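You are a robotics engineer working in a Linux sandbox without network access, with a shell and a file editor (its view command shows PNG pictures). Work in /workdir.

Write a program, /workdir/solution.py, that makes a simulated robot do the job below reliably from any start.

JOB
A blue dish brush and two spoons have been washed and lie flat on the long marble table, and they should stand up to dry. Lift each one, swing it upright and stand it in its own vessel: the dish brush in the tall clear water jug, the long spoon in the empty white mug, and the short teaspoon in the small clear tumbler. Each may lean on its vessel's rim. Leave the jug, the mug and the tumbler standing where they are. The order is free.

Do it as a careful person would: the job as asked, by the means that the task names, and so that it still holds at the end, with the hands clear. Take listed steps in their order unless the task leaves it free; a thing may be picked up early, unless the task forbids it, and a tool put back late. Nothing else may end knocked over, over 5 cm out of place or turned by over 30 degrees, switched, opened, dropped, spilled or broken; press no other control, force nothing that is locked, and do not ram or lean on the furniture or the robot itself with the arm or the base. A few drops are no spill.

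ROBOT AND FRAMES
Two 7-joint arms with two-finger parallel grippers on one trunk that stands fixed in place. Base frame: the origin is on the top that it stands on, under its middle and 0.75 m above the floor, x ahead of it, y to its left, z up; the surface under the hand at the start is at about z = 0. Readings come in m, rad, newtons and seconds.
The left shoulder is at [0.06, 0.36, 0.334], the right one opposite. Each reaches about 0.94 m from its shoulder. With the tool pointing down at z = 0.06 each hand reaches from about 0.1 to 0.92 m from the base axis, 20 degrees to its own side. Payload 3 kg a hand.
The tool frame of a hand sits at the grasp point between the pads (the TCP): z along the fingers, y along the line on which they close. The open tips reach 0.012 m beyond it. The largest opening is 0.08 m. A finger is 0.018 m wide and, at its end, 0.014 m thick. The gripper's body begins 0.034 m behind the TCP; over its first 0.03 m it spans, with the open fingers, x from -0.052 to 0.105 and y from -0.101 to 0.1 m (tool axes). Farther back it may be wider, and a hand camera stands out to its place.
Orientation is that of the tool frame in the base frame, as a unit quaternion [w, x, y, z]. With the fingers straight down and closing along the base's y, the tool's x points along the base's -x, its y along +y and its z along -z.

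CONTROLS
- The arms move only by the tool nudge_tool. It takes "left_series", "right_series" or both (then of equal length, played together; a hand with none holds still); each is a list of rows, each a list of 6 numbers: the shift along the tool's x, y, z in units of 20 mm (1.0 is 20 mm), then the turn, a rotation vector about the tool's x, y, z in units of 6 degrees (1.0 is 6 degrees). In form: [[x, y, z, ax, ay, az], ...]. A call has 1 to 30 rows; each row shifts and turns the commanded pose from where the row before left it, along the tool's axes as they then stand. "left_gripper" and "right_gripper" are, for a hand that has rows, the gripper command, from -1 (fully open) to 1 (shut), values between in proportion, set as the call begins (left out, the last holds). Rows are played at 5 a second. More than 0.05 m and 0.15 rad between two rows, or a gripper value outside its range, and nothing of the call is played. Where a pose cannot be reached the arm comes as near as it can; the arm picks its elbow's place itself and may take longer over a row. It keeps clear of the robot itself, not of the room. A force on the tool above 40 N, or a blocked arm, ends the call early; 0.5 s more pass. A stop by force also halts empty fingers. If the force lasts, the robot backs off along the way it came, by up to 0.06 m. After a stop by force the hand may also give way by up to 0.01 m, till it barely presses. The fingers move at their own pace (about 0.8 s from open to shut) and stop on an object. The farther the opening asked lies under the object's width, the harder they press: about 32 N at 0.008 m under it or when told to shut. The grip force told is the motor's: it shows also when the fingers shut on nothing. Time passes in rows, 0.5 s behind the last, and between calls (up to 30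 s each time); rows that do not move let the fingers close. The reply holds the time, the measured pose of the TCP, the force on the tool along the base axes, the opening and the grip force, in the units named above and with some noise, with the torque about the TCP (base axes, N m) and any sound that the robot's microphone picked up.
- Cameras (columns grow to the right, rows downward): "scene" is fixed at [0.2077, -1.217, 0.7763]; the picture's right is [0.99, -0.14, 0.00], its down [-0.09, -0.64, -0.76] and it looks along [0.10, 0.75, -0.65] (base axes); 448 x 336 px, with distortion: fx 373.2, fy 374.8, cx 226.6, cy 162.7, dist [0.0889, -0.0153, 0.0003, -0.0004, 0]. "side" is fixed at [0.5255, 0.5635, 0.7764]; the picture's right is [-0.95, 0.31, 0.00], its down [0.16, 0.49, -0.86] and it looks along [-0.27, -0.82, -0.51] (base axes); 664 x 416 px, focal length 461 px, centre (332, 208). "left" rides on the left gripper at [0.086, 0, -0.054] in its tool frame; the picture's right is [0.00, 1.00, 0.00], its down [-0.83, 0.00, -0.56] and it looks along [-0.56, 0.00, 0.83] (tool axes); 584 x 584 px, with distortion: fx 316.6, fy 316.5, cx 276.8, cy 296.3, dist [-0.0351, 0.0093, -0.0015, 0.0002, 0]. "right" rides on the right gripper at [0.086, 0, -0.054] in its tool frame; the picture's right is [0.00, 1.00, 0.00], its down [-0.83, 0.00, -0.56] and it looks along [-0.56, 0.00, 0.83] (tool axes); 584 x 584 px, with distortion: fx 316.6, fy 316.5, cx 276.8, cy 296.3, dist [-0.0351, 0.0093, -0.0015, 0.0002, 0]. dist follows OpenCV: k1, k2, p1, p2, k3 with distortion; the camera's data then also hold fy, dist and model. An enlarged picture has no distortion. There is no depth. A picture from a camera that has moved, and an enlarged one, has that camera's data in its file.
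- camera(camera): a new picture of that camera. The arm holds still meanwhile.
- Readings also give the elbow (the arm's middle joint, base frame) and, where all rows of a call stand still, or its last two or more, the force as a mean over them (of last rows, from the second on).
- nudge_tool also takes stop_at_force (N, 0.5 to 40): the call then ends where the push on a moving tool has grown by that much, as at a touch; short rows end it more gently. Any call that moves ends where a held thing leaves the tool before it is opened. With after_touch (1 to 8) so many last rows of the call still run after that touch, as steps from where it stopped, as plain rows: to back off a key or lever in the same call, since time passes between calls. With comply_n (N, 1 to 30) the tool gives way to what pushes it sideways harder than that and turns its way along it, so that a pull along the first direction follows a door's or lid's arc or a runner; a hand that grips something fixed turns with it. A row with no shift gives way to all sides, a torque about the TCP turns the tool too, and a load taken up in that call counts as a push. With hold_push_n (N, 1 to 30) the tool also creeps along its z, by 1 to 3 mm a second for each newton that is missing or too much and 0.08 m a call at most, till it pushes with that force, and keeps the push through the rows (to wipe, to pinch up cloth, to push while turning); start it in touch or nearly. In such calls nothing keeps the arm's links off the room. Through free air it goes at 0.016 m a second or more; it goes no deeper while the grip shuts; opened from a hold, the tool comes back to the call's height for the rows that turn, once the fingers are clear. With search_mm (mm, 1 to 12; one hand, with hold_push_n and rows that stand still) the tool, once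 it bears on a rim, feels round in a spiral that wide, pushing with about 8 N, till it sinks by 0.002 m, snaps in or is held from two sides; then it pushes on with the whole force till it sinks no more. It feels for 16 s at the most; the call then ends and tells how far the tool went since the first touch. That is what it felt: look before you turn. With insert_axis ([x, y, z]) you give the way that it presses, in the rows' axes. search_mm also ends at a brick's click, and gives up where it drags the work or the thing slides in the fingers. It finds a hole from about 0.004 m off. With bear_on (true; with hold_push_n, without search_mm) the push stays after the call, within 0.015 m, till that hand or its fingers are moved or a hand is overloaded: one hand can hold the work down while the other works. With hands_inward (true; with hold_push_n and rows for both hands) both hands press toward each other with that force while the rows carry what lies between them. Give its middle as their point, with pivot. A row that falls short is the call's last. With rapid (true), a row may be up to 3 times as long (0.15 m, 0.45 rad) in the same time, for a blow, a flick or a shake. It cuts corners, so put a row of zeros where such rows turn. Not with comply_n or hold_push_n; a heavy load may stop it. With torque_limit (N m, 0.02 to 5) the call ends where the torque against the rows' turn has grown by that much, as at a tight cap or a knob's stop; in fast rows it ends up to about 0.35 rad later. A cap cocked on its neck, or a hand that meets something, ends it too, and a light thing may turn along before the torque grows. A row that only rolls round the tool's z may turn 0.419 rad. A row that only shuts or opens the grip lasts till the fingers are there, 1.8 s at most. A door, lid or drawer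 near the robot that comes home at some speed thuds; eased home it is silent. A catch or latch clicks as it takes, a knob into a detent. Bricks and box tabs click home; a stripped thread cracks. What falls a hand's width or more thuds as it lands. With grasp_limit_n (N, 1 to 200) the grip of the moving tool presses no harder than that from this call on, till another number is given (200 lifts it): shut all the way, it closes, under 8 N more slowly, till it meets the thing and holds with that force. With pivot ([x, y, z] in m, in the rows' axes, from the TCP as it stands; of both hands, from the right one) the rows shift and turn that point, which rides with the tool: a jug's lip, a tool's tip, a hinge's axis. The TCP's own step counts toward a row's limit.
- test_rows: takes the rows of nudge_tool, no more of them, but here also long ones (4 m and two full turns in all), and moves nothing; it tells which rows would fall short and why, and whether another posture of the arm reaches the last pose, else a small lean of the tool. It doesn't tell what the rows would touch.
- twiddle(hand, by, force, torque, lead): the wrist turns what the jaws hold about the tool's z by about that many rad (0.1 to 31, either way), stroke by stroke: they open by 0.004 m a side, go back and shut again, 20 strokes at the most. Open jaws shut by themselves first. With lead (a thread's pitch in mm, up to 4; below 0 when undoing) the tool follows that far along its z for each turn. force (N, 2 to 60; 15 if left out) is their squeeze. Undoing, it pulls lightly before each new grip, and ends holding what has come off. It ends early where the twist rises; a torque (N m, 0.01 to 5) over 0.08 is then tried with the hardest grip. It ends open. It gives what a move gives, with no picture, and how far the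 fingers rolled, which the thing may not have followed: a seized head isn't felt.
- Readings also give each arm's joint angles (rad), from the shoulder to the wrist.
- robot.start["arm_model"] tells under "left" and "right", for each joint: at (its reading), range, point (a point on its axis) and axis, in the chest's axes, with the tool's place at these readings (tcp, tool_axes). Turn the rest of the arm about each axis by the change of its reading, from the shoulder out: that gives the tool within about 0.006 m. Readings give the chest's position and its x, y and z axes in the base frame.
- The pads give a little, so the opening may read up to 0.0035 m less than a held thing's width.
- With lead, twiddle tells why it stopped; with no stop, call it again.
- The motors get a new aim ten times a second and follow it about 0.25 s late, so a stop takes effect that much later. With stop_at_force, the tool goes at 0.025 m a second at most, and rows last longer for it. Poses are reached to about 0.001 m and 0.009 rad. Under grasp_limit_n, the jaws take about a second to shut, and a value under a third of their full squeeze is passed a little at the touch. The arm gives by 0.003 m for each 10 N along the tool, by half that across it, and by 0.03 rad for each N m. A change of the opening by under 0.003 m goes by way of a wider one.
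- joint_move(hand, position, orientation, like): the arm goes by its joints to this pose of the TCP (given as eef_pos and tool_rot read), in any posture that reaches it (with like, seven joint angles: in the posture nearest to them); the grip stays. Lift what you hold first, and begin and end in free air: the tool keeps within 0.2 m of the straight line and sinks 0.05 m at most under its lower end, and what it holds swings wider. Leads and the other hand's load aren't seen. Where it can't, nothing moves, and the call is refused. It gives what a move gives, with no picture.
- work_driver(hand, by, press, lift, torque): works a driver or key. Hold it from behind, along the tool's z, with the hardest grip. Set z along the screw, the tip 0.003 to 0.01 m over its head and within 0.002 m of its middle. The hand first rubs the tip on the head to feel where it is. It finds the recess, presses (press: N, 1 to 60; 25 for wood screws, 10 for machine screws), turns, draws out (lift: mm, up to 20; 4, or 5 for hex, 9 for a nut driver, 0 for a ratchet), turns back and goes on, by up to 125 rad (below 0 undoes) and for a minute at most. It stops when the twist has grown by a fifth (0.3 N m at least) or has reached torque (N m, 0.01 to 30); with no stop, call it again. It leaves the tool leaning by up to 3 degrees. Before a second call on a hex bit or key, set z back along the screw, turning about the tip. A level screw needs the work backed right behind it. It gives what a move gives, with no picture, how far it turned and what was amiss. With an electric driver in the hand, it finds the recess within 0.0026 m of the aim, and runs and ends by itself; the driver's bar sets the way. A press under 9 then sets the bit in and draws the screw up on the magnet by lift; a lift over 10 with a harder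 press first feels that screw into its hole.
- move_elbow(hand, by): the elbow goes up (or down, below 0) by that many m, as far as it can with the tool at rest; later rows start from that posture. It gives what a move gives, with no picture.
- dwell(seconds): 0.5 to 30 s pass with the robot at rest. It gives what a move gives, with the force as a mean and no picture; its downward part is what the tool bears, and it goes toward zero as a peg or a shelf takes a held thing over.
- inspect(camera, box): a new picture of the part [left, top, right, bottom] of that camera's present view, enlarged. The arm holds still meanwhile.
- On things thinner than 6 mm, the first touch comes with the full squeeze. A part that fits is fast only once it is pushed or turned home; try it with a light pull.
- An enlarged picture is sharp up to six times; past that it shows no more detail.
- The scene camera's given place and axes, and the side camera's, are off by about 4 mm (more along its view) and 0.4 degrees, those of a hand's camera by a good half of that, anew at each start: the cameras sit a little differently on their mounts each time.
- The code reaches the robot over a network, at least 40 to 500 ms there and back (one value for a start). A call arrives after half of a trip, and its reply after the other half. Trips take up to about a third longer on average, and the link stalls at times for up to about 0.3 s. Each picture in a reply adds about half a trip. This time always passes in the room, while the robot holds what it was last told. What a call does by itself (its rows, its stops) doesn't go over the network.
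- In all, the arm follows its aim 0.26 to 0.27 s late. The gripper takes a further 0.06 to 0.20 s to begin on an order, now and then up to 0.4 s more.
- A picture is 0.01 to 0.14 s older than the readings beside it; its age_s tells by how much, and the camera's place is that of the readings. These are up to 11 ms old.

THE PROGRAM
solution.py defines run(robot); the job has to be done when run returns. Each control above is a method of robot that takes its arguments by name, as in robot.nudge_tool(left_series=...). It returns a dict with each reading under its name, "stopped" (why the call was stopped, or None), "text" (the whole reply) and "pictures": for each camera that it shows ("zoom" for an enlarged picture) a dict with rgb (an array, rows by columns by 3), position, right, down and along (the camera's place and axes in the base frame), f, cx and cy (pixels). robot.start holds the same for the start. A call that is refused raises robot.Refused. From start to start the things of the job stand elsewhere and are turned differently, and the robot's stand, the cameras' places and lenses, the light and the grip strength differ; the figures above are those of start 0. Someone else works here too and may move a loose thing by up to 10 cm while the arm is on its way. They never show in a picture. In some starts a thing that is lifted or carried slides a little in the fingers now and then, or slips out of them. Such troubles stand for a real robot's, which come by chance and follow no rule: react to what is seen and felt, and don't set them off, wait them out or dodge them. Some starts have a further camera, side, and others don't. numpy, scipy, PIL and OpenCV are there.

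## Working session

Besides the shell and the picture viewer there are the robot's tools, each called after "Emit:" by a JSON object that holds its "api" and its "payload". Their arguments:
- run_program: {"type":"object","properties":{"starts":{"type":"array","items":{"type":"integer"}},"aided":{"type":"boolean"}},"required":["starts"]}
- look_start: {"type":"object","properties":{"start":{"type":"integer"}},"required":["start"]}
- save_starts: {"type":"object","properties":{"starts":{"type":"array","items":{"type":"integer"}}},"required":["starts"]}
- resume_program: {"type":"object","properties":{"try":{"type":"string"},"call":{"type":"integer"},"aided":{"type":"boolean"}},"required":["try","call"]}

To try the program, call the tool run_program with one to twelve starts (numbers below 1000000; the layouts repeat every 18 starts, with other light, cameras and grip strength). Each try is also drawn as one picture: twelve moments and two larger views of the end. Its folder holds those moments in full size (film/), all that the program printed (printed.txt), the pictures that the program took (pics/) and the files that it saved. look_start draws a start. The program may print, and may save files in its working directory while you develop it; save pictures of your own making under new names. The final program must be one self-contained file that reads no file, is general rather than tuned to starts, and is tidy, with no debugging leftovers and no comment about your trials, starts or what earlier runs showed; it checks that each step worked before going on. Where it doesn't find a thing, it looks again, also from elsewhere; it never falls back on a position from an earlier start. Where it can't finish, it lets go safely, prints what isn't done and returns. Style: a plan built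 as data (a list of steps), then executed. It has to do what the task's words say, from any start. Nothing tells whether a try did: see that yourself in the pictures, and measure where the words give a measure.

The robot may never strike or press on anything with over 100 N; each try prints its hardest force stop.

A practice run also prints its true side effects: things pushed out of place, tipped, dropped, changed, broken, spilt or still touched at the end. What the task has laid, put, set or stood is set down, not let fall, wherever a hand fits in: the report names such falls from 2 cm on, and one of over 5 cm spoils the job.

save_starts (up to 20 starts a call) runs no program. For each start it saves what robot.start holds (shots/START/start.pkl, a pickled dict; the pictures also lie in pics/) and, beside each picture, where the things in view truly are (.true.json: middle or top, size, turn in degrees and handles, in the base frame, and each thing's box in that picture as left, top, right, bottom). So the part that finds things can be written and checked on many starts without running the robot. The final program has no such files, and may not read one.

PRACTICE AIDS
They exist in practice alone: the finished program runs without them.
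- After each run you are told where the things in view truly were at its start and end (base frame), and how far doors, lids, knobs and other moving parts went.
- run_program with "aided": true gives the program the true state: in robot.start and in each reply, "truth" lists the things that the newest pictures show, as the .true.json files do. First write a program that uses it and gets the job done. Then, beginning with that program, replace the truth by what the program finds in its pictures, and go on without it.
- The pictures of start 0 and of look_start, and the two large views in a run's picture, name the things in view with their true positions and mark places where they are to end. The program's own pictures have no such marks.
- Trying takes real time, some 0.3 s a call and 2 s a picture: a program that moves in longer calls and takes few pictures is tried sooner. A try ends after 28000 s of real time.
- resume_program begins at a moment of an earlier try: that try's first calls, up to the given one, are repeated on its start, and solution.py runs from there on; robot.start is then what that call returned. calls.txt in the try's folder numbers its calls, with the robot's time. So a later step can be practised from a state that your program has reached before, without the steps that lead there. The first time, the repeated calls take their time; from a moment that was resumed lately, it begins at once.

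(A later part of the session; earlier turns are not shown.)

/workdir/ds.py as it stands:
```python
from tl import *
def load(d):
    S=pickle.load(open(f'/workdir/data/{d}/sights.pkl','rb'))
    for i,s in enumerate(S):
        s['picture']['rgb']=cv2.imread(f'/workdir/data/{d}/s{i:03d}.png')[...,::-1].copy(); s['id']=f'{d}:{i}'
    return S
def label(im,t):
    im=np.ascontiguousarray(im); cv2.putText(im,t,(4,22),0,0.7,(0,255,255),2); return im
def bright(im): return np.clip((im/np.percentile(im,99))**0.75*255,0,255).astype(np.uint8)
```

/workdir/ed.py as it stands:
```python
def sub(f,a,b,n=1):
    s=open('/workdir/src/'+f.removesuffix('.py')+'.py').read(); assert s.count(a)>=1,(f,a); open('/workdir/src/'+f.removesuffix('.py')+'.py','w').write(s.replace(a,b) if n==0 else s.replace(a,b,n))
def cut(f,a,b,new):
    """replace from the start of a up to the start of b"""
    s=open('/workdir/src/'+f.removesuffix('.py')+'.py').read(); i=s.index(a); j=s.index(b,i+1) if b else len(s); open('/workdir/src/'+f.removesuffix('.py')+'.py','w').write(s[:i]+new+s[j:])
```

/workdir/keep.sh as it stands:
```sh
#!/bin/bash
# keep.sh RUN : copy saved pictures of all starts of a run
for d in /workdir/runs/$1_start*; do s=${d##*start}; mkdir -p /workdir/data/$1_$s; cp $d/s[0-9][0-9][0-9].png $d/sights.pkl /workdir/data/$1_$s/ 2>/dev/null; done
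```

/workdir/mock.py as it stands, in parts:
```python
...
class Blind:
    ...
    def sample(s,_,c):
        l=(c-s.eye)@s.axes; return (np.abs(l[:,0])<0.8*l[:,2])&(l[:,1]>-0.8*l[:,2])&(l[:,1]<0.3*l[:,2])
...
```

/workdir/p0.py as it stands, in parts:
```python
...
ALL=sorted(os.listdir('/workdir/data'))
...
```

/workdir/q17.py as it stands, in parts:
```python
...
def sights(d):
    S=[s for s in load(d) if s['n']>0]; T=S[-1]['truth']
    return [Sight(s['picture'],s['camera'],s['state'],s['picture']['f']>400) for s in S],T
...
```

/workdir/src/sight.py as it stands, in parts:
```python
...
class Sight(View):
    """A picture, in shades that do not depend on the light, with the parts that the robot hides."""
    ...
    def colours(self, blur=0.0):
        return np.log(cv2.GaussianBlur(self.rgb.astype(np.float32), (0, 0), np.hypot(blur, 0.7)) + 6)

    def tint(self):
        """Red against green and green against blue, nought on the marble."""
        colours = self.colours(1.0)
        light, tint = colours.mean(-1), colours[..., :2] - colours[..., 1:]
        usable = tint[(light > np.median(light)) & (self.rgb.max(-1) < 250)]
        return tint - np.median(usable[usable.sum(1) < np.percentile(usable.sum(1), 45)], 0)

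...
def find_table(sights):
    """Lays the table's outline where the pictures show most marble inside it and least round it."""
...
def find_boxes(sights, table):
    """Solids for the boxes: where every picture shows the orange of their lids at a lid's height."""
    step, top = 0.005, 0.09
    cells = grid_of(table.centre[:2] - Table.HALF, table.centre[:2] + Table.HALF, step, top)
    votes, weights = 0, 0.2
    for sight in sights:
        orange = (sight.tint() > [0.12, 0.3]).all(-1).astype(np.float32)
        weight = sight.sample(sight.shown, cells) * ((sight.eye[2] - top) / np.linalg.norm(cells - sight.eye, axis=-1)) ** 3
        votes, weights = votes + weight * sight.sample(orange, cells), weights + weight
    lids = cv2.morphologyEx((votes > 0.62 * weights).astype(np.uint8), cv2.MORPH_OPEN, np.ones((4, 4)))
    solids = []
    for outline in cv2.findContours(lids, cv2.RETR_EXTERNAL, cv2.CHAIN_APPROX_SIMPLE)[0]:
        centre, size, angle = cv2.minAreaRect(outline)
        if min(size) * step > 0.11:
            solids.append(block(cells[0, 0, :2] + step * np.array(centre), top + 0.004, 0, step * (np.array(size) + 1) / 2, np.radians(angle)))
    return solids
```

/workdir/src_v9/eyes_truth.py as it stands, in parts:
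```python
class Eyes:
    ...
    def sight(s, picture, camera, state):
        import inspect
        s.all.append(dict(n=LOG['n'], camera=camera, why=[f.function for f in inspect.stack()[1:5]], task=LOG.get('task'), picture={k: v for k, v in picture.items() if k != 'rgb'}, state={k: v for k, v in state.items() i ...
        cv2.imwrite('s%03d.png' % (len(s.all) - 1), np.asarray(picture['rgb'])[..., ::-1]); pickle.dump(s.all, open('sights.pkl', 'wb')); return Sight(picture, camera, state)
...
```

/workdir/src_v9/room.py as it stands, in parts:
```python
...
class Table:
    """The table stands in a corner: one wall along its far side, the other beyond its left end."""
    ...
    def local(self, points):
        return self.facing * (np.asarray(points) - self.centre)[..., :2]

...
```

```bash
cd /workdir; ./keep.sh 036; cat nt.sh; W=90 N=75 ./nt.sh 036_start226;  W=90 N=60 ./nt.sh 036_start227
```

```text
#!/bin/bash
# nt.sh RUN_startN ... : compact notes on one line; ALL=1 keeps good checks
for d in "$@"; do echo "== $d $(tail -1 runs/$d/notes.txt | cut -d']' -f1)"; grep -vE '\] (--|table|place|width|floor)|REFUSED' runs/$d/notes.txt | sed -E 's/^\[([0-9]+\/[0-9]+) [^]]*\]/\1/; s/Spot.*//; s/dish //; s/water //; s/(\.[0-9]{2})[0-9]+/\1/g; s/stopped (in row [0-9]+ )?\((left|right) hand\): /\1/; s/; the commanded.*//; s/SETBACK/!!/; s/teaspoon/tsp/; s/ 0\./ ./g' | awk -v all=$ALL '{ if(!all && ($2=="recheck"||$2=="close"||$2=="guess") && $4>0.62 && $6=="e" && $7*$7+$8*$8<64 && ($3=="jug"&&$2!="close" || $9*$9<150)) next; if(!all && ($2=="recheck"||$2=="close"||$2=="guess") && $4>0.7 && $6=="at") next; print}' | cut -c1-${W:-90} | head -${N:-60} | tr '\n' '|'; echo; done
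== 036_start226 [793/132 1240s 1078M
41/11 close jug False .97 .84 e 2 1 -2|43/12 close tumbler False 1.25 1.2 e 0 -0|45/13 close mug False .85 1.03 e -3 0|52/14 close brush False .96 1.09 e 2 -1 -0|61/16 close spoon True 1.08 1.22 e 1 -0 0|74/17 close tsp False 1.04 1.22 e -2 -1 0|74/17 !! the tsp is better left till there is more room|75/17 shift left spoon (2.73, .01, -0.17, 1.0, -0.20) skim |95/18 recheck spoon False .95 .69 e 3 -4 -1|99/19 recheck spoon False .82 .69 e 2 -3 -1|101/19 !! the spoon slipped out of the fingers|103/19 guess spoon .65 1 e -70 28 18|110/20 close spoon False .42 1.23 e -83 3 175|113/22 close spoon True 1.05 1.42 e -2 -2 -1|113/22 shift left spoon (1.73, .01, -0.17, 1.0, .0) skim |122/23 recheck spoon False 1.04 .69 e -5 -5 -5|126/24 recheck spoon False .91 .69 e -6 -4 -3|128/24 STOP nudge_tool in row 9 the held thing left the tool|128/24 !! the spoon slipped out of the fingers|130/24 guess spoon .65 1 e -86 19 8|136/25 close spoon False .42 1.25 e -74 3 173|145/26 close spoon False .54 1.5 e 2 -1 1|152/28 close spoon False .80 1.20 e 1 -4 -1|161/29 guess spoon .52 .49 e -177 -115 -36|169/30 guess spoon .83 1.56 e 201 38 153|173/32 close spoon True .14 .50 e 198 39 154|178/33 guess spoon .70 1.86 e 186 40 158|185/35 close spoon True .51 .59 e 181 42 155|190/36 guess spoon .48 .30 e -95 -661 -111|195/37 guess spoon .48 .30 e -95 -661 -111|195/37 !! the spoon is not to be found|196/37 shift right brush (2.60, .01, .78, 1.0, .0) skim |214/38 recheck brush False .95 1.31 e -3 -3 -0|218/39 recheck brush False .95 .85 e -2 -3 -1|224/40 recheck brush False .97 1.37 e -2 -2 0|224/40 lift right brush (0.0, .02, .78, 1.0, .0) 1.82|229/41 recheck brush False 1.01 1.20 e -1 -2 0|231/42 recheck brush False .97 1.37 e -2 -2 0|235/43 recheck brush False 1.00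 .90 e -2 -3 0|238/44 seat brush 1 1.07 [27. 46. -0.  1.] e -2 -1 2|246/45 seat brush 1 .62 [27. 46. -1.  .] e -2 -1 1|246/45 recheck jug False .92 .42 e 1 2 3|249/46 seat brush 2 .68 [27. 46. -2.  .] e -1 -1 2|254/47 recheck jug False .68 .32 e 0 2 1|264/49 stands brush 235|264/49 drag left tsp 7.66 [-0.16  .09  .04] [ .56 -0.50 -0.65] [-0.   -0.16  .  ]|287/51 recheck tsp False 1.1 1.00 e -1 2 1|291/51 touch -0.00|293/51 dragged [-0.   -0.16 -0.  ] -0.00 None|294/51 guess tsp .65 1 e -16 11 11|297/52 close tsp False 1.16 1.41 e -1 1 1|299/53 close tsp False 1.16 1.24 e -2 2 1|299/53 shift left tsp (2.24, .05, .78, 1.0, -0.20) HIGH |300/53 !! there is no clear way for the left arm|301/53 shift right tsp (2.42, .02, .34, -1.0, -0.20) skim |330/54 recheck tsp False .85 1.5 e 3 2 0|334/55 recheck tsp False .63 1.13 e 6 2 1|340/56 recheck tsp False 1.01 1.5 e 3 1 -1|340/56 shift right tsp (3.02, .01, .57, 1.0, -0.20) skim |349/57 recheck tsp False 1.19 1.5 e -0 -2 -1|353/58 recheck tsp False 1.01 1.5 e 0 -3 -1|354/58 !! the fingers shut beside the tsp|360/59 close tsp False 1.27 1.41 e 0 -1 -0|360/59 lift right tsp (0.0, .03, .78, 1.0, .0) 4.55|372/60 recheck tsp False 1.31 1.5 e 0 -2 0|374/61 recheck tsp False 1.22 1.5 e -0 -1 -0|378/62 recheck tsp False 1.05 1.37 e 0 -2 -0|380/62 STOP nudge_tool in row 11 the held thing left the tool|380/62 !! the tsp slipped out of the fingers|381/62 guess spoon .65 1 e -86 19 8|397/63 close spoon False .43 1.29 e -86 -4 -176|400/64 close spoon False .88 1.5 e 5 2 -1|400/64 shift left spoon (2.24, .07, .78, 1.0, -0.20) skim |417/65 recheck spoon False .95 1.26 e 1 -4 1|421/66 recheck spoon False .82 1.16 e -1 -4 -2|
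== 036_start227 [873/173 1476s 283M
32/11 close jug False 1.07 .85 e 1 2 -2|34/12 close tumbler False .94 1.09 e 2 -2|36/13 close mug False .93 1.17 e 0 0|36/13 guess brush .26 2.10 e -663 -62 55|43/14 guess brush .26 2.02 e -690 -127 62|47/15 guess brush .23 2.06 e -662 -65 57|54/16 guess brush .25 2.16 e -659 -61 56|59/18 close spoon True 1.14 1.22 e 1 2 1|59/18 guess tsp .55 3.85 e 551 141 -129|63/19 guess tsp .55 3.84 e 551 141 -129|68/20 guess tsp .55 4.0 e 551 140 -129|71/21 guess tsp .57 1.58 e 140 182 -58|80/23 close tsp True .71 .30 e 122 165 112|84/24 guess tsp .77 .30 e 436 104 -39|87/25 close tsp False .40 1.26 e 441 105 -37|90/26 guess tsp .66 1.44 e 451 135 -36|94/27 close tsp False .27 1.40 e 452 136 -32|97/28 guess tsp .53 .50 e 104 -672 -139|102/29 guess tsp .63 .79 e 364 -437 37 lie 180/0|109/30 close tsp False .50 1.45 e 388 -442 -154|117/31 guess tsp .19 .16 e 294 416 -67|126/32 guess tsp .61 .96 e 141 181 -58|134/34 close tsp True .30 .23 e 113 179 116|141/35 guess tsp .21 .69 e 341 326 137 lie 180/0|145/36 guess tsp .50 3.67 e 534 122 -131|145/36 !! the tsp is not to be found|146/36 shift right spoon (0.2, .09, .0, 1.0, .0) HIGH |183/37 recheck spoon False .34 .8 e -3 42 160|183/37 !! the spoon is not where it was|184/37 guess spoon .65 1 e 23 66 -8|190/39 close spoon True .25 1.05 e 10 35 -32 lie 180/0|198/41 close spoon True .84 1.44 e -1 -0 -1|198/41 !! the spoon is better left till there is more room|202/42 guess brush .16 .17 e -482 -502 170|205/43 guess brush 0 0 None|208/44 guess brush 0 0 None|212/45 guess brush 0 0 None|216/46 guess brush 0 0 None|219/47 guess brush 0 0 None|223/48 guess brush .34 .39 e -587 147 -127|225/49 guess brush .34 .39 e -588 147 -127|225/49 !! the brush is not to be found|229/50 guess tsp .79 .37 e 556 148 49|234/51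 close tsp False .29 1.39 e 556 148 57|237/52 guess tsp .62 .25 e 134 -645 -138|237/52 !! there is no place to look from|238/52 shift left spoon (2.45, .09, -0.17, 1.0, .41) skim |268/53 recheck spoon False .76 1.21 e 0 1 -1|272/54 recheck spoon False .72 .72 e 1 4 -1|278/55 recheck spoon False .8 1.5 e 1 1 -1|278/55 guess spoon .65 1 e -2 10 25|285/56 close spoon False 1.13 1.41 e -0 2 -2|288/57 close spoon False .81 1.5 e -1 2 -2|288/57 shift left spoon (0.45, .09, .17, 1.0, .0) HIGH |300/58 recheck spoon False 1.01 1.5 e -1 0 -1|304/59 recheck spoon False .79 1.31 e -1 1 -1|306/59 STOP nudge_tool in row 8 the held thing left the tool|306/59 !! the spoon slipped out of the fingers|315/60 close spoon False .79 1.16 e 2 6 0|321/62 close spoon True .86 1.5 e 2 2 -1|
```

```bash
cd /workdir && sed -i 's/s\/Spot\.\*\/\/;/s\/Spot.*\/\/; s\/ False\/\/; s\/(spoon) True\/\\1Z\/;/' nt.sh; grep -h "\] table" runs/036_start*/notes.txt | cut -c1-260; cat > q26.py <<'E'
from p0 import *
S=load(sys.argv[1]); ims=[label(cv2.resize(bright(S[int(i)]['picture']['rgb']),(320,320),interpolation=cv2.INTER_AREA),i) for i in sys.argv[2:]]
while len(ims)%4: ims.append(0*ims[0])
cv2.imwrite('/tmp/a.png',np.vstack([np.hstack(ims[i:i+4]) for i in range(0,len(ims),4)])[...,::-1])
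E
python3 q26.py 036_227 0 1 2 3 4 5 6 7 8 9 10 14
```

```text
[29/10 35s 177M] table [-0.24  0.13  0.  ] [array([ 0.116, -0.023,  0.115,  0.067,  1.534]), array([0.292, 0.048, 0.068, 0.116, 0.04 ])]
[33/10 39s 186M] table [0.19 0.22 0.  ] [array([0.301, 0.053, 0.066, 0.116, 0.031]), array([ 0.126, -0.014,  0.115,  0.066,  1.518])]
[30/10 35s 177M] table [-0.24  0.23  0.  ] [array([-0.282, -0.44 ,  0.258,  0.095,  1.571]), array([ 0.116, -0.024,  0.114,  0.065,  1.523]), array([0.292, 0.045, 0.113, 0.07 , 1.571])]
[25/10 32s 177M] table [ 0.28 -0.08  0.  ] [array([0.307, 0.053, 0.115, 0.065, 1.571]), array([ 0.137, -0.017,  0.113,  0.066,  1.521])]
[29/10 33s 177M] table [ 0.29 -0.18  0.  ] [array([0.302, 0.053, 0.115, 0.065, 1.571]), array([ 0.126, -0.017,  0.116,  0.066,  1.525])]
[32/10 45s 177M] table [-0.19 -0.02  0.  ] [array([ 0.116, -0.031,  0.116,  0.066,  1.525]), array([0.286, 0.043, 0.065, 0.115, 0.04 ])]
[37/10 42s 177M] table [-0.24  0.13  0.  ] [array([ 0.115, -0.026,  0.114,  0.066,  1.518]), array([0.287, 0.042, 0.115, 0.065, 1.571])]
[43/10 53s 185M] table [-0.19 -0.02  0.  ] [array([ 0.12 , -0.025,  0.113,  0.068,  1.571]), array([0.292, 0.042, 0.115, 0.065, 1.571])]
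```

View /tmp/a.png

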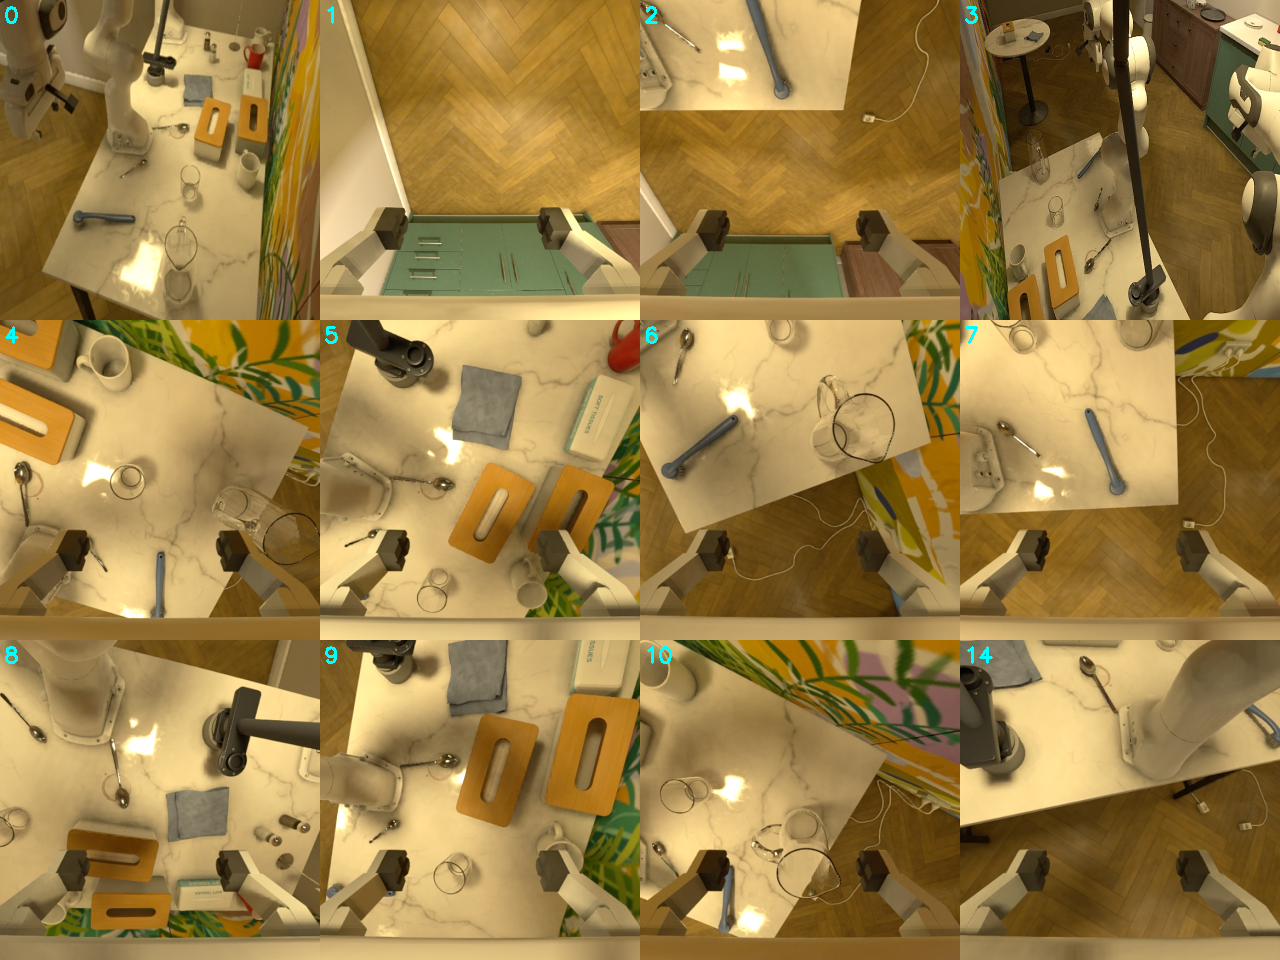

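```bash
cd /workdir && cat > q27.py <<'E'
from p0 import *
S=load(sys.argv[1]); ims=[]
for i in sys.argv[2:]:
    s=S[int(i)]; v=Sight(s['picture'],s['camera'],s['state']); t=v.tint(); im=bright(v.rgb).copy(); o=(t>[0.12,0.3]).all(-1); im[o]=im[o]*0.4+np.array([150,0,150]); m=np.linalg.norm(t,axis=-1)<0.28; im[m]=im[m]*0.6+np.array([0,60,100])
    c=v.colours(1.0); ref=(c[...,:2]-c[...,1:]-t)[0,0]; ims.append(label(cv2.resize(im,(320,320),interpolation=cv2.INTER_AREA),'%s %.2f %.2f'%(i,*ref)))
while len(ims)%4: ims.append(0*ims[0])
cv2.imwrite('/tmp/a.png',np.vstack([np.hstack(ims[i:i+4]) for i in range(0,len(ims),4)])[...,::-1])
E
python3 q27.py 036_227 0 1 2 3 4 5 6 7 8 9 10
```

```text
(no output)
```

View /tmp/a.png

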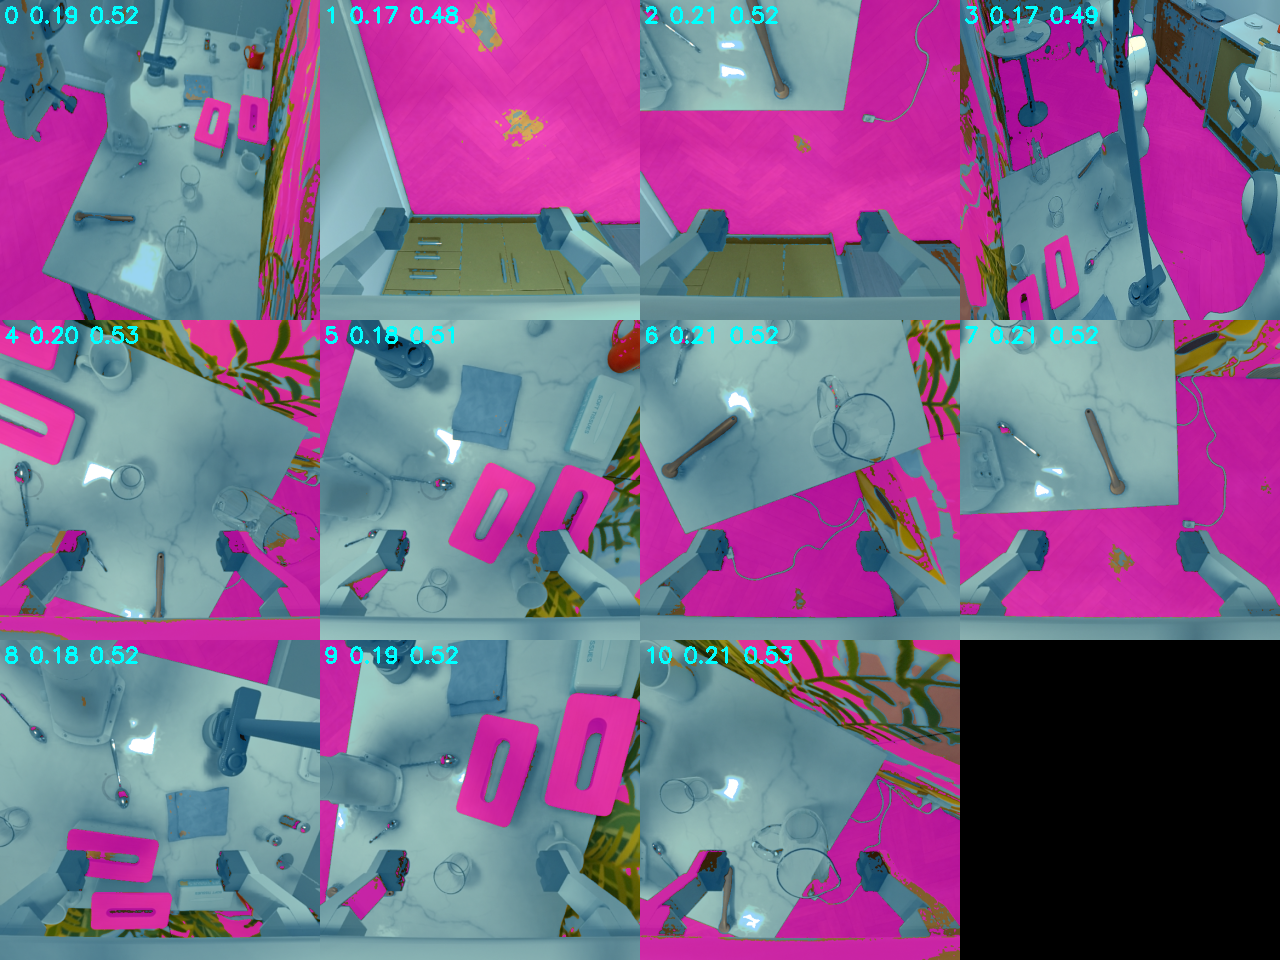

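```bash
cd /workdir && cat > e_.py <<'E'
from ed import *
sub('sight','''    """Solids for the boxes: where every picture shows the orange of their lids at a lid's height."""''','''    """Solids for the boxes: where every picture shows the orange of their lids at a lid's height, and that cannot be the floor."""''')
sub('sight','''        weight = sight.sample(sight.shown, cells) * ((sight.eye[2] - top) / np.linalg.norm(cells - sight.eye, axis=-1)) ** 3
''','''        ray = (cells - sight.eye) / (sight.eye[2] - top)
        over_table = (table.local(cells + top * ray) > 0.01 - Table.HALF).all(-1)
        weight = over_table * sight.sample(sight.shown, cells) / np.linalg.norm(ray, axis=-1) ** 3
''')
E
python3 e_.py; cat > q28.py <<'E'
from p0 import *
np.set_printoptions(precision=2,suppress=True,linewidth=200)
for d in [d for d in ALL if d[:3] in('030','031','033','036')][int(sys.argv[1])::2]:
    S=pickle.load(open(f'data/{d}/sights.pkl','rb')); n=sum(s['n']==0 for s in S)+7
    V=[Sight(dict(s['picture'],rgb=cv2.imread(f'data/{d}/s{i:03d}.png')[...,::-1]),s['camera'],s['state']) for i,s in enumerate(S[:n])]
    t=find_table(V); print(d,t.centre[:2],*[np.r_[t.local(b[:3]),sorted(b[4:6])] for b in sorted(find_boxes(V,t),key=lambda b:abs(b[0]))],flush=True)
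E
export OMP_NUM_THREADS=1; (python3 q28.py 0 > /tmp/o1 &); python3 q28.py 1; sleep 3; cat /tmp/o1;  W=100 N=275 ./nt.sh 036_start226 | tr '|' '\n' | sed -n '76,$p' | grep -v "guess\|close" | tr '\n' '|'
```

```text
030_111 [0.29 0.22] [ 0.13 -0.02  0.07  0.12] [0.3  0.05 0.07 0.12]
030_117 [-0.24  0.14] [ 0.12 -0.02  0.07  0.11] [0.29 0.05 0.07 0.11]
030_119 [-0.24  0.22] [ 0.12 -0.03  0.07  0.11] [0.29 0.03 0.07 0.11]
030_121 [0.29 0.02] [ 0.13 -0.02  0.07  0.11] [0.3  0.06 0.07 0.11]
031_123 [ 0.29 -0.08] [ 0.13 -0.02  0.07  0.11] [0.3  0.05 0.06 0.11]
031_125 [ 0.29 -0.08] [ 0.13 -0.02  0.07  0.11] [0.3  0.05 0.07 0.11]
031_131 [0.29 0.12] [ 0.13 -0.01  0.07  0.12] [0.3  0.06 0.06 0.12]
031_134 [0.29 0.12] [ 0.12 -0.02  0.06  0.11] [0.29 0.05 0.06 0.11]
033_200 [-0.19 -0.02] [ 0.11 -0.02  0.07  0.12] [0.29 0.05 0.06 0.12]
033_205 [0.29 0.02] [ 0.13 -0.01  0.07  0.11] [0.3  0.05 0.07 0.11]
033_210 [ 0.29 -0.08] [ 0.12 -0.01  0.07  0.11] [0.3  0.06 0.07 0.11]
033_218 [-0.19 -0.03] [ 0.12 -0.03  0.07  0.11] [0.29 0.04 0.07 0.12]
036_226 [0.19 0.22] [ 0.13 -0.01  0.07  0.11] [0.3  0.05 0.07 0.12]
036_228 [ 0.28 -0.08] [ 0.14 -0.02  0.07  0.11] [0.31 0.05 0.07 0.12]
036_236 [-0.19 -0.02] [ 0.12 -0.03  0.07  0.12] [0.29 0.04 0.07 0.11]
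036_254 [-0.19 -0.02] [ 0.12 -0.03  0.07  0.11] [0.29 0.04 0.07 0.12]
030_108 [ 0.29 -0.08] [ 0.13 -0.02  0.07  0.11] [0.3  0.05 0.07 0.11]
030_115 [0.29 0.03] [ 0.13 -0.03  0.06  0.11] [0.3  0.04 0.07 0.11]
030_118 [0.19 0.22] [ 0.13 -0.01  0.07  0.11] [0.3  0.06 0.07 0.11]
030_120 [ 0.29 -0.08] [ 0.12 -0.02  0.07  0.12] [0.3  0.05 0.07 0.12]
031_122 [0.29 0.12] [ 0.13 -0.02  0.07  0.11] [0.3  0.06 0.07 0.11]
031_124 [ 0.29 -0.18] [ 0.13 -0.02  0.07  0.11] [0.3  0.06 0.07 0.11]
031_130 [0.28 0.27] [ 0.14 -0.02  0.07  0.12] [0.31 0.05 0.07 0.11]
031_132 [ 0.29 -0.18] [ 0.12 -0.02  0.07  0.12] [0.3  0.06 0.07 0.11]
033_199 [ 0.29 -0.18] [ 0.12 -0.02  0.07  0.11] [0.3  0.06 0.07 0.11]
033_204 [ 0.29 -0.18] [ 0.12 -0.02  0.07  0.11] [0.3  0.05 0.07 0.12]
033_207 [-0.24  0.13] [ 0.12 -0.02  0.07  0.12] [0.29 0.05 0.07 0.12]
033_217 [ 0.29 -0.18] [ 0.12 -0.02  0.07  0.12] [0.3  0.05 0.07 0.12]
036_225 [-0.24  0.13] [ 0.12 -0.02  0.07  0.12] [0.29 0.05 0.07 0.12]
036_227 [-0.24  0.23] [ 0.12 -0.02  0.07  0.11] [0.29 0.04 0.07 0.11]
036_235 [ 0.29 -0.18] [ 0.13 -0.02  0.07  0.12] [0.3  0.05 0.07 0.12]
036_243 [-0.24  0.13] [ 0.12 -0.03  0.07  0.11] [0.29 0.04 0.07 0.12]
616/101 drag left tsp 10.68 [0.19 .40 .04] [-0.77 -0.10 -0.62] [0.04 .   .  ]|627/103 recheck tspZ .56 .74 e -600 -407 5|630/105 recheck tspZ .67 .67 e -606 -407 6|634/105 touch .00|635/105 dragged [0.04 .   .  ] -0.00 None|673/114 !! the tsp is not to be found|674/114 lift left spoon (0.0, .06, .78, 1.0, .0) 5.46|684/114 TEST left hand would fall short: row 8 (row 8: the arm would meet the robot's body; short by|684/114 !! the left hand cannot follow its way|685/114 lift left spoon (0.0, .06, .78, 1.0, .0) 6.10|690/114 TEST left hand would fall short: row 8 (row 8: the arm would meet the robot's body; short by|690/114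 !! the left hand cannot follow its way|727/122 !! the tsp is not to be found|728/122 lift left spoon (0.0, .06, .78, 1.0, .0) 5.89|734/122 TEST left hand would fall short: row 8 (row 8: the arm would meet the robot's body; short by|734/122 !! the left hand cannot follow its way|735/122 lift left spoon (0.0, .06, .78, 1.0, .0) 7.24|743/122 TEST left hand would fall short: row 8 (row 8: the arm would meet the robot's body; short by|743/122 !! the left hand cannot follow its way|793/132 !! the tsp is not to be found||
```

View /workdir/runs/036_start226/film.png

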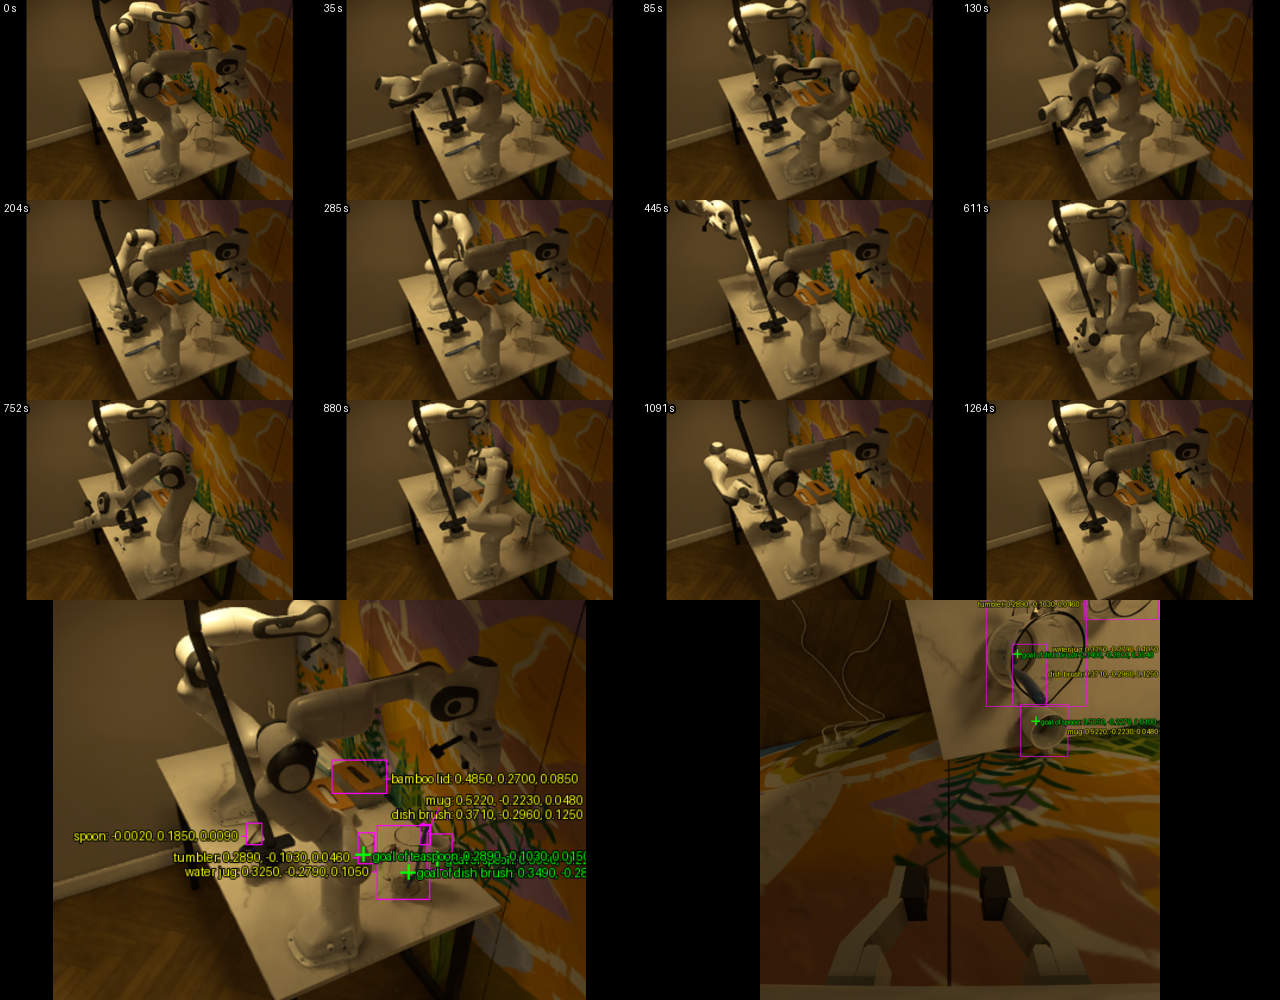

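```bash
cd /workdir && W=130 N=275 ./nt.sh 036_start226 | tr '|' '\n' | awk -F/ '$1>=400 && $1<=617' | tr '\n' '|'; echo; python3 rl.py 036_start226 372 381 teaspoon; python3 rl.py 036_start226 96 102 spoon;  python3 rl.py 036_start226 123 129 spoon; python3 rl.py 036_start226 350 355 teaspoon; grep "shift.*teaspoon" runs/036_start226/notes.txt | cut -c1-220
```

```text
400/64 shift left spoon (2.24, .07, .78, 1.0, -0.20) skim |427/67 guess spoon .65 1 e -3 -11 -20|431/69 lift left spoon (0.0, .06, .78, 1.0, .0) 2.51|434/69 TEST left hand would fall short: row 8 (row 8: the arm would meet the robot's body; short by .01 m and .0 rad; another post|434/69 !! the left hand cannot follow its way|435/69 guess tsp .65 1 e -24 -1 -2|444/71 shift right tsp (1.24, .05, .78, 1.0, .0) skim |473/74 shift right tsp (1.37, .05, .87, 1.0, .0) skim |487/77 lift right tsp (0.0, .03, .78, 1.0, .0) 2.10|501/81 seat tsp 1 1.05 [ 36.  44. -15.  -2.] e 2 0 -1|504/81 !! the tsp slipped out of the fingers|505/81 guess tsp .65 1 e -270 17 139|509/82 close tsp -0.00 1.38 e -269 17 140|509/82 guess tsp .69 .45 e -128 61 54 lie 180/18|512/83 close tsp .36 1.5 e -117 67 -103|520/84 guess tsp .0 .1 e -292 171 -1 lie 180/18|525/85 guess tsp .0 .1 e -268 180 2|534/86 guess tsp .71 .59 e -624 -409 7|549/88 close tspZ .61 .94 e -617 -410 9|549/88 drag left tsp 8.70 [0.20 .37 .04] [-0.67 -0.21 -0.70] [0.08 .   .  ]|564/90 recheck tspZ .32 1.00 e -615 -404 4|564/90 !! the tsp is not where it was|565/90 lift left spoon (0.0, .06, .78, 1.0, .0) 4.22|579/90 TEST left hand would fall short: row 8 (row 8: the arm would meet the robot's body; short by .01 m and .0 rad; another post|579/90 !! the left hand cannot follow its way|580/90 lift left spoon (0.0, .06, .78, 1.0, .0) 4.43|586/90 TEST left hand would fall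 short: row 8 (row 8: the arm would meet the robot's body; short by .01 m and .0 rad; another post|586/90 !! the left hand cannot follow its way|587/90 guess tsp .65 1 e -617 -410 9|595/92 close tspZ .37 .91 e -616 -406 8|595/92 guess tsp .62 .73 e -601 -404 4|599/94 close tspZ .55 .73 e -599 -406 4|602/96 close tspZ .49 .57 e -594 -406 4|605/97 guess tsp .55 2.93 e -613 -404 5|610/99 close tspZ .70 .94 e -612 -406 7|616/101 close tspZ .86 .76 e -604 -404 7|616/101 drag left tsp 10.68 [0.19 .40 .04] [-0.77 -0.10 -0.62] [0.04 .   .  ]|
372 camera r 
       teaspoon [-0.137, -0.036, 0.007] yaw 96.0 tilt 5 {'foot_top_z': [-0.001, 0.015]}
373 nudge_ r rows 4 g None f None t 606.6 p [-0.134 -0.068  0.066] w 0.032 ff 0.0 F [0.0, 0.0, -0.9] q 
       teaspoon [-0.137, -0.036, 0.007] yaw 96.0 tilt 5 {'foot_top_z': [-0.001, 0.015]}
374 camera r 
       teaspoon [-0.137, -0.036, 0.007] yaw 96.0 tilt 5 {'foot_top_z': [-0.001, 0.015]}
375 nudge_ r rows 9 g None f 4 t 609.6 p [-0.134 -0.069  0.035] w 0.032 ff 0.0 F [1.0, 0.7, -0.5] q 
       teaspoon [-0.137, -0.036, 0.007] yaw 96.0 tilt 5 {'foot_top_z': [-0.001, 0.015]}
376 nudge_ r rows 4 g None f 3 t 611.0 p [-0.134 -0.07   0.018] w 0.032 ff 0.1 F [-1.1, -0.2, -0.5] q 
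       teaspoon [-0.137, -0.036, 0.007] yaw 96.0 tilt 5 {'foot_top_z': [-0.001, 0.015]}
377 nudge_ r rows 2 g None f 3 t 612.4 p [-0.133 -0.07   0.015] w 0.032 ff 0.1 F [-0.5, -0.4, -0.4] q  STOP stopped in row 2 (right hand): the force on the tool changed by as muc
       teaspoon [-0.137, -0.036, 0.007] yaw 96.0 tilt 5 {'foot_top_z': [-0.001, 0.015]}
378 camera r 
       teaspoon [-0.137, -0.036, 0.007] yaw 96.0 tilt 5 {'foot_top_z': [-0.001, 0.015]}
379 nudge_ r rows 3 g 1.0 f None t 614.6 p [-0.133 -0.07   0.015] w 0.007 ff 32.1 F [0.3, 1.0, -0.2] q 
       teaspoon [-0.137, -0.036, 0.007] yaw 96.0 tilt 3 {'foot_top_z': [-0.001, 0.015]}
380 nudge_ r rows 12 g None f None t 617.3 p [-0.133 -0.068  0.1  ] w 0.0 ff 24.8 F [-0.8, 0.0, 0.4] q  STOP stopped in row 11 (right hand): the held thing left the tool; the comm
       teaspoon [-0.137, -0.045, 0.007] yaw 98.0 tilt 13 {'foot_top_z': [-0.003, 0.018]}
381 nudge_ r rows 3 g 0.4 f None t 619.0 p [-0.132 -0.069  0.1  ] w 0.0241 ff 0.0 F [-0.4, 0.4, 0.4] q 
       teaspoon [-0.137, -0.045, 0.007] yaw 98.0 tilt 13 {'foot_top_z': [-0.003, 0.018]}
96 nudge_ l rows 8 g None f 4 t 159.4 p [-0.008  0.122  0.034] w 0.036 ff 0.1 F [0.3, 0.0, -0.1] q 
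       spoon [0.009, 0.201, 0.009] yaw 76.0 tilt 0 {'foot_top_z': [0.0, 0.018]}
97 nudge_ l rows 4 g None f 3 t 160.9 p [-0.008  0.122  0.017] w 0.036 ff 0.1 F [-0.2, -0.1, -0.4] q 
       spoon [0.009, 0.201, 0.009] yaw 76.0 tilt 0 {'foot_top_z': [0.0, 0.018]}
98 nudge_ l rows 3 g None f 3 t 162.1 p [-0.009  0.123  0.014] w 0.036 ff 0.1 F [0.3, 0.3, 0.0] q 
       spoon [0.009, 0.201, 0.009] yaw 76.0 tilt 0 {'foot_top_z': [0.0, 0.018]}
99 camera l 
       spoon [0.009, 0.201, 0.009] yaw 76.0 tilt 0 {'foot_top_z': [0.0, 0.018]}
100 nudge_ l rows 3 g 1.0 f None t 164.5 p [-0.01   0.123  0.018] w 0.004 ff 32.2 F [-2.4, 1.0, 15.3] q 
       spoon [0.022, 0.197, 0.01] yaw 72.0 tilt 34 {'foot_top_z': [-0.008, 0.029]}
101 nudge_ l rows 16 g None f None t 168.4 p [-0.03   0.145  0.018] w 0.0 ff 23.0 F [-0.1, -0.7, 0.0] q 
       spoon [0.031, 0.188, 0.009] yaw 57.0 tilt 17 {'foot_top_z': [-0.006, 0.024]}
102 nudge_ l rows 3 g 0.4 f None t 170.1 p [-0.03   0.145  0.018] w 0.0241 ff 0.1 F [0.8, 0.5, -0.7] q 
       spoon [0.031, 0.188, 0.009] yaw 57.0 tilt 17 {'foot_top_z': [-0.006, 0.024]}
123 nudge_ l rows 8 g None f 4 t 201.1 p [-0.018  0.115  0.034] w 0.036 ff 0.0 F [-0.3, -0.6, -0.5] q 
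       spoon [0.031, 0.188, 0.009] yaw 57.0 tilt 17 {'foot_top_z': [-0.006, 0.024]}
124 nudge_ l rows 4 g None f 3 t 202.6 p [-0.019  0.114  0.018] w 0.036 ff 0.2 F [0.1, 0.3, 0.2] q 
       spoon [0.031, 0.188, 0.009] yaw 57.0 tilt 17 {'foot_top_z': [-0.006, 0.024]}
125 nudge_ l rows 3 g None f 3 t 203.8 p [-0.019  0.115  0.014] w 0.036 ff 0.0 F [0.1, -0.4, 0.0] q 
       spoon [0.031, 0.188, 0.009] yaw 57.0 tilt 17 {'foot_top_z': [-0.006, 0.024]}
126 camera l 
       spoon [0.031, 0.188, 0.009] yaw 57.0 tilt 17 {'foot_top_z': [-0.006, 0.024]}
127 nudge_ l rows 3 g 1.0 f None t 206.0 p [-0.019  0.115  0.015] w 0.0108 ff 31.6 F [0.1, 0.5, 1.6] q 
       spoon [0.036, 0.184, 0.009] yaw 53.0 tilt 19 {'foot_top_z': [-0.006, 0.025]}
128 nudge_ l rows 9 g None f None t 208.7 p [-0.039  0.141  0.018] w 0.0 ff 25.1 F [-0.9, 0.2, -0.6] q  STOP stopped in row 9 (left hand): the held thing left the tool; the comman
       spoon [0.035, 0.189, 0.009] yaw 46.0 tilt 4 {'foot_top_z': [-0.001, 0.019]}
129 nudge_ l rows 3 g 0.4 f None t 210.4 p [-0.039  0.141  0.018] w 0.0241 ff 0.1 F [-0.1, 0.1, -0.1] q 
       spoon [0.035, 0.189, 0.009] yaw 46.0 tilt 4 {'foot_top_z': [-0.001, 0.019]}
350 nudge_ r rows 9 g None f 4 t 571.1 p [-0.135 -0.088  0.036] w 0.0326 ff 0.1 F [-0.9, -0.8, 0.5] q 
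       teaspoon [-0.147, -0.037, 0.007] yaw 102.0 tilt 5 {'foot_top_z': [-0.001, 0.015]}
351 nudge_ r rows 4 g None f 3 t 572.6 p [-0.135 -0.088  0.019] w 0.0326 ff 0.0 F [-0.2, -0.7, 0.2] q 
       teaspoon [-0.147, -0.037, 0.007] yaw 102.0 tilt 5 {'foot_top_z': [-0.001, 0.015]}
352 nudge_ r rows 2 g None f 3 t 573.6 p [-0.134 -0.087  0.016] w 0.0326 ff 0.2 F [0.0, 0.6, -0.8] q 
       teaspoon [-0.147, -0.037, 0.007] yaw 102.0 tilt 5 {'foot_top_z': [-0.001, 0.015]}
353 camera r 
       teaspoon [-0.147, -0.037, 0.007] yaw 102.0 tilt 5 {'foot_top_z': [-0.001, 0.015]}
354 nudge_ r rows 3 g 1.0 f None t 575.9 p [-0.134 -0.087  0.018] w 0.0 ff 23.7 F [-0.2, -1.1, 6.8] q 
       teaspoon [-0.138, -0.036, 0.007] yaw 96.0 tilt 3 {'foot_top_z': [-0.001, 0.015]}
355 nudge_ r rows 3 g 0.4 f None t 578.0 p [-0.134 -0.088  0.018] w 0.0241 ff 0.1 F [-0.1, -0.1, -0.3] q 
       teaspoon [-0.137, -0.036, 0.007] yaw 96.0 tilt 5 {'foot_top_z': [-0.001, 0.015]}
[299/53 465s 1078M] shift left teaspoon (2.245, 0.056, 0.785, 1.0, -0.209) HIGH Spot(centre=array([ 0.073, -0.191,  0.   ]), yaw=np.float64(3.9651781622090354), lie=0) 23.64
[301/53 479s 1078M] shift right teaspoon (2.42, 0.028, 0.349, -1.0, -0.209) skim Spot(centre=array([-0.148, -0.036,  0.   ]), yaw=np.float64(1.7835165972161238), lie=0) 25.08
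[340/56 529s 1078M] shift right teaspoon (3.025, 0.018, 0.576, 1.0, -0.209) skim Spot(centre=array([-0.014, -0.22 ,  0.   ]), yaw=np.float64(-0.41661267012539827), lie=0) 20.603
[444/71 666s 1078M] shift right teaspoon (1.245, 0.056, 0.785, 1.0, 0.0) skim Spot(centre=array([-0.038, -0.182,  0.   ]), yaw=np.float64(-0.010478233901521028), lie=0) 20.073
[473/74 705s 1078M] shift right teaspoon (1.37, 0.056, 0.873, 1.0, 0.0) skim Spot(centre=array([ 0.   , -0.184,  0.   ]), yaw=np.float64(-0.45039131881858846), lie=0) 9.438
```

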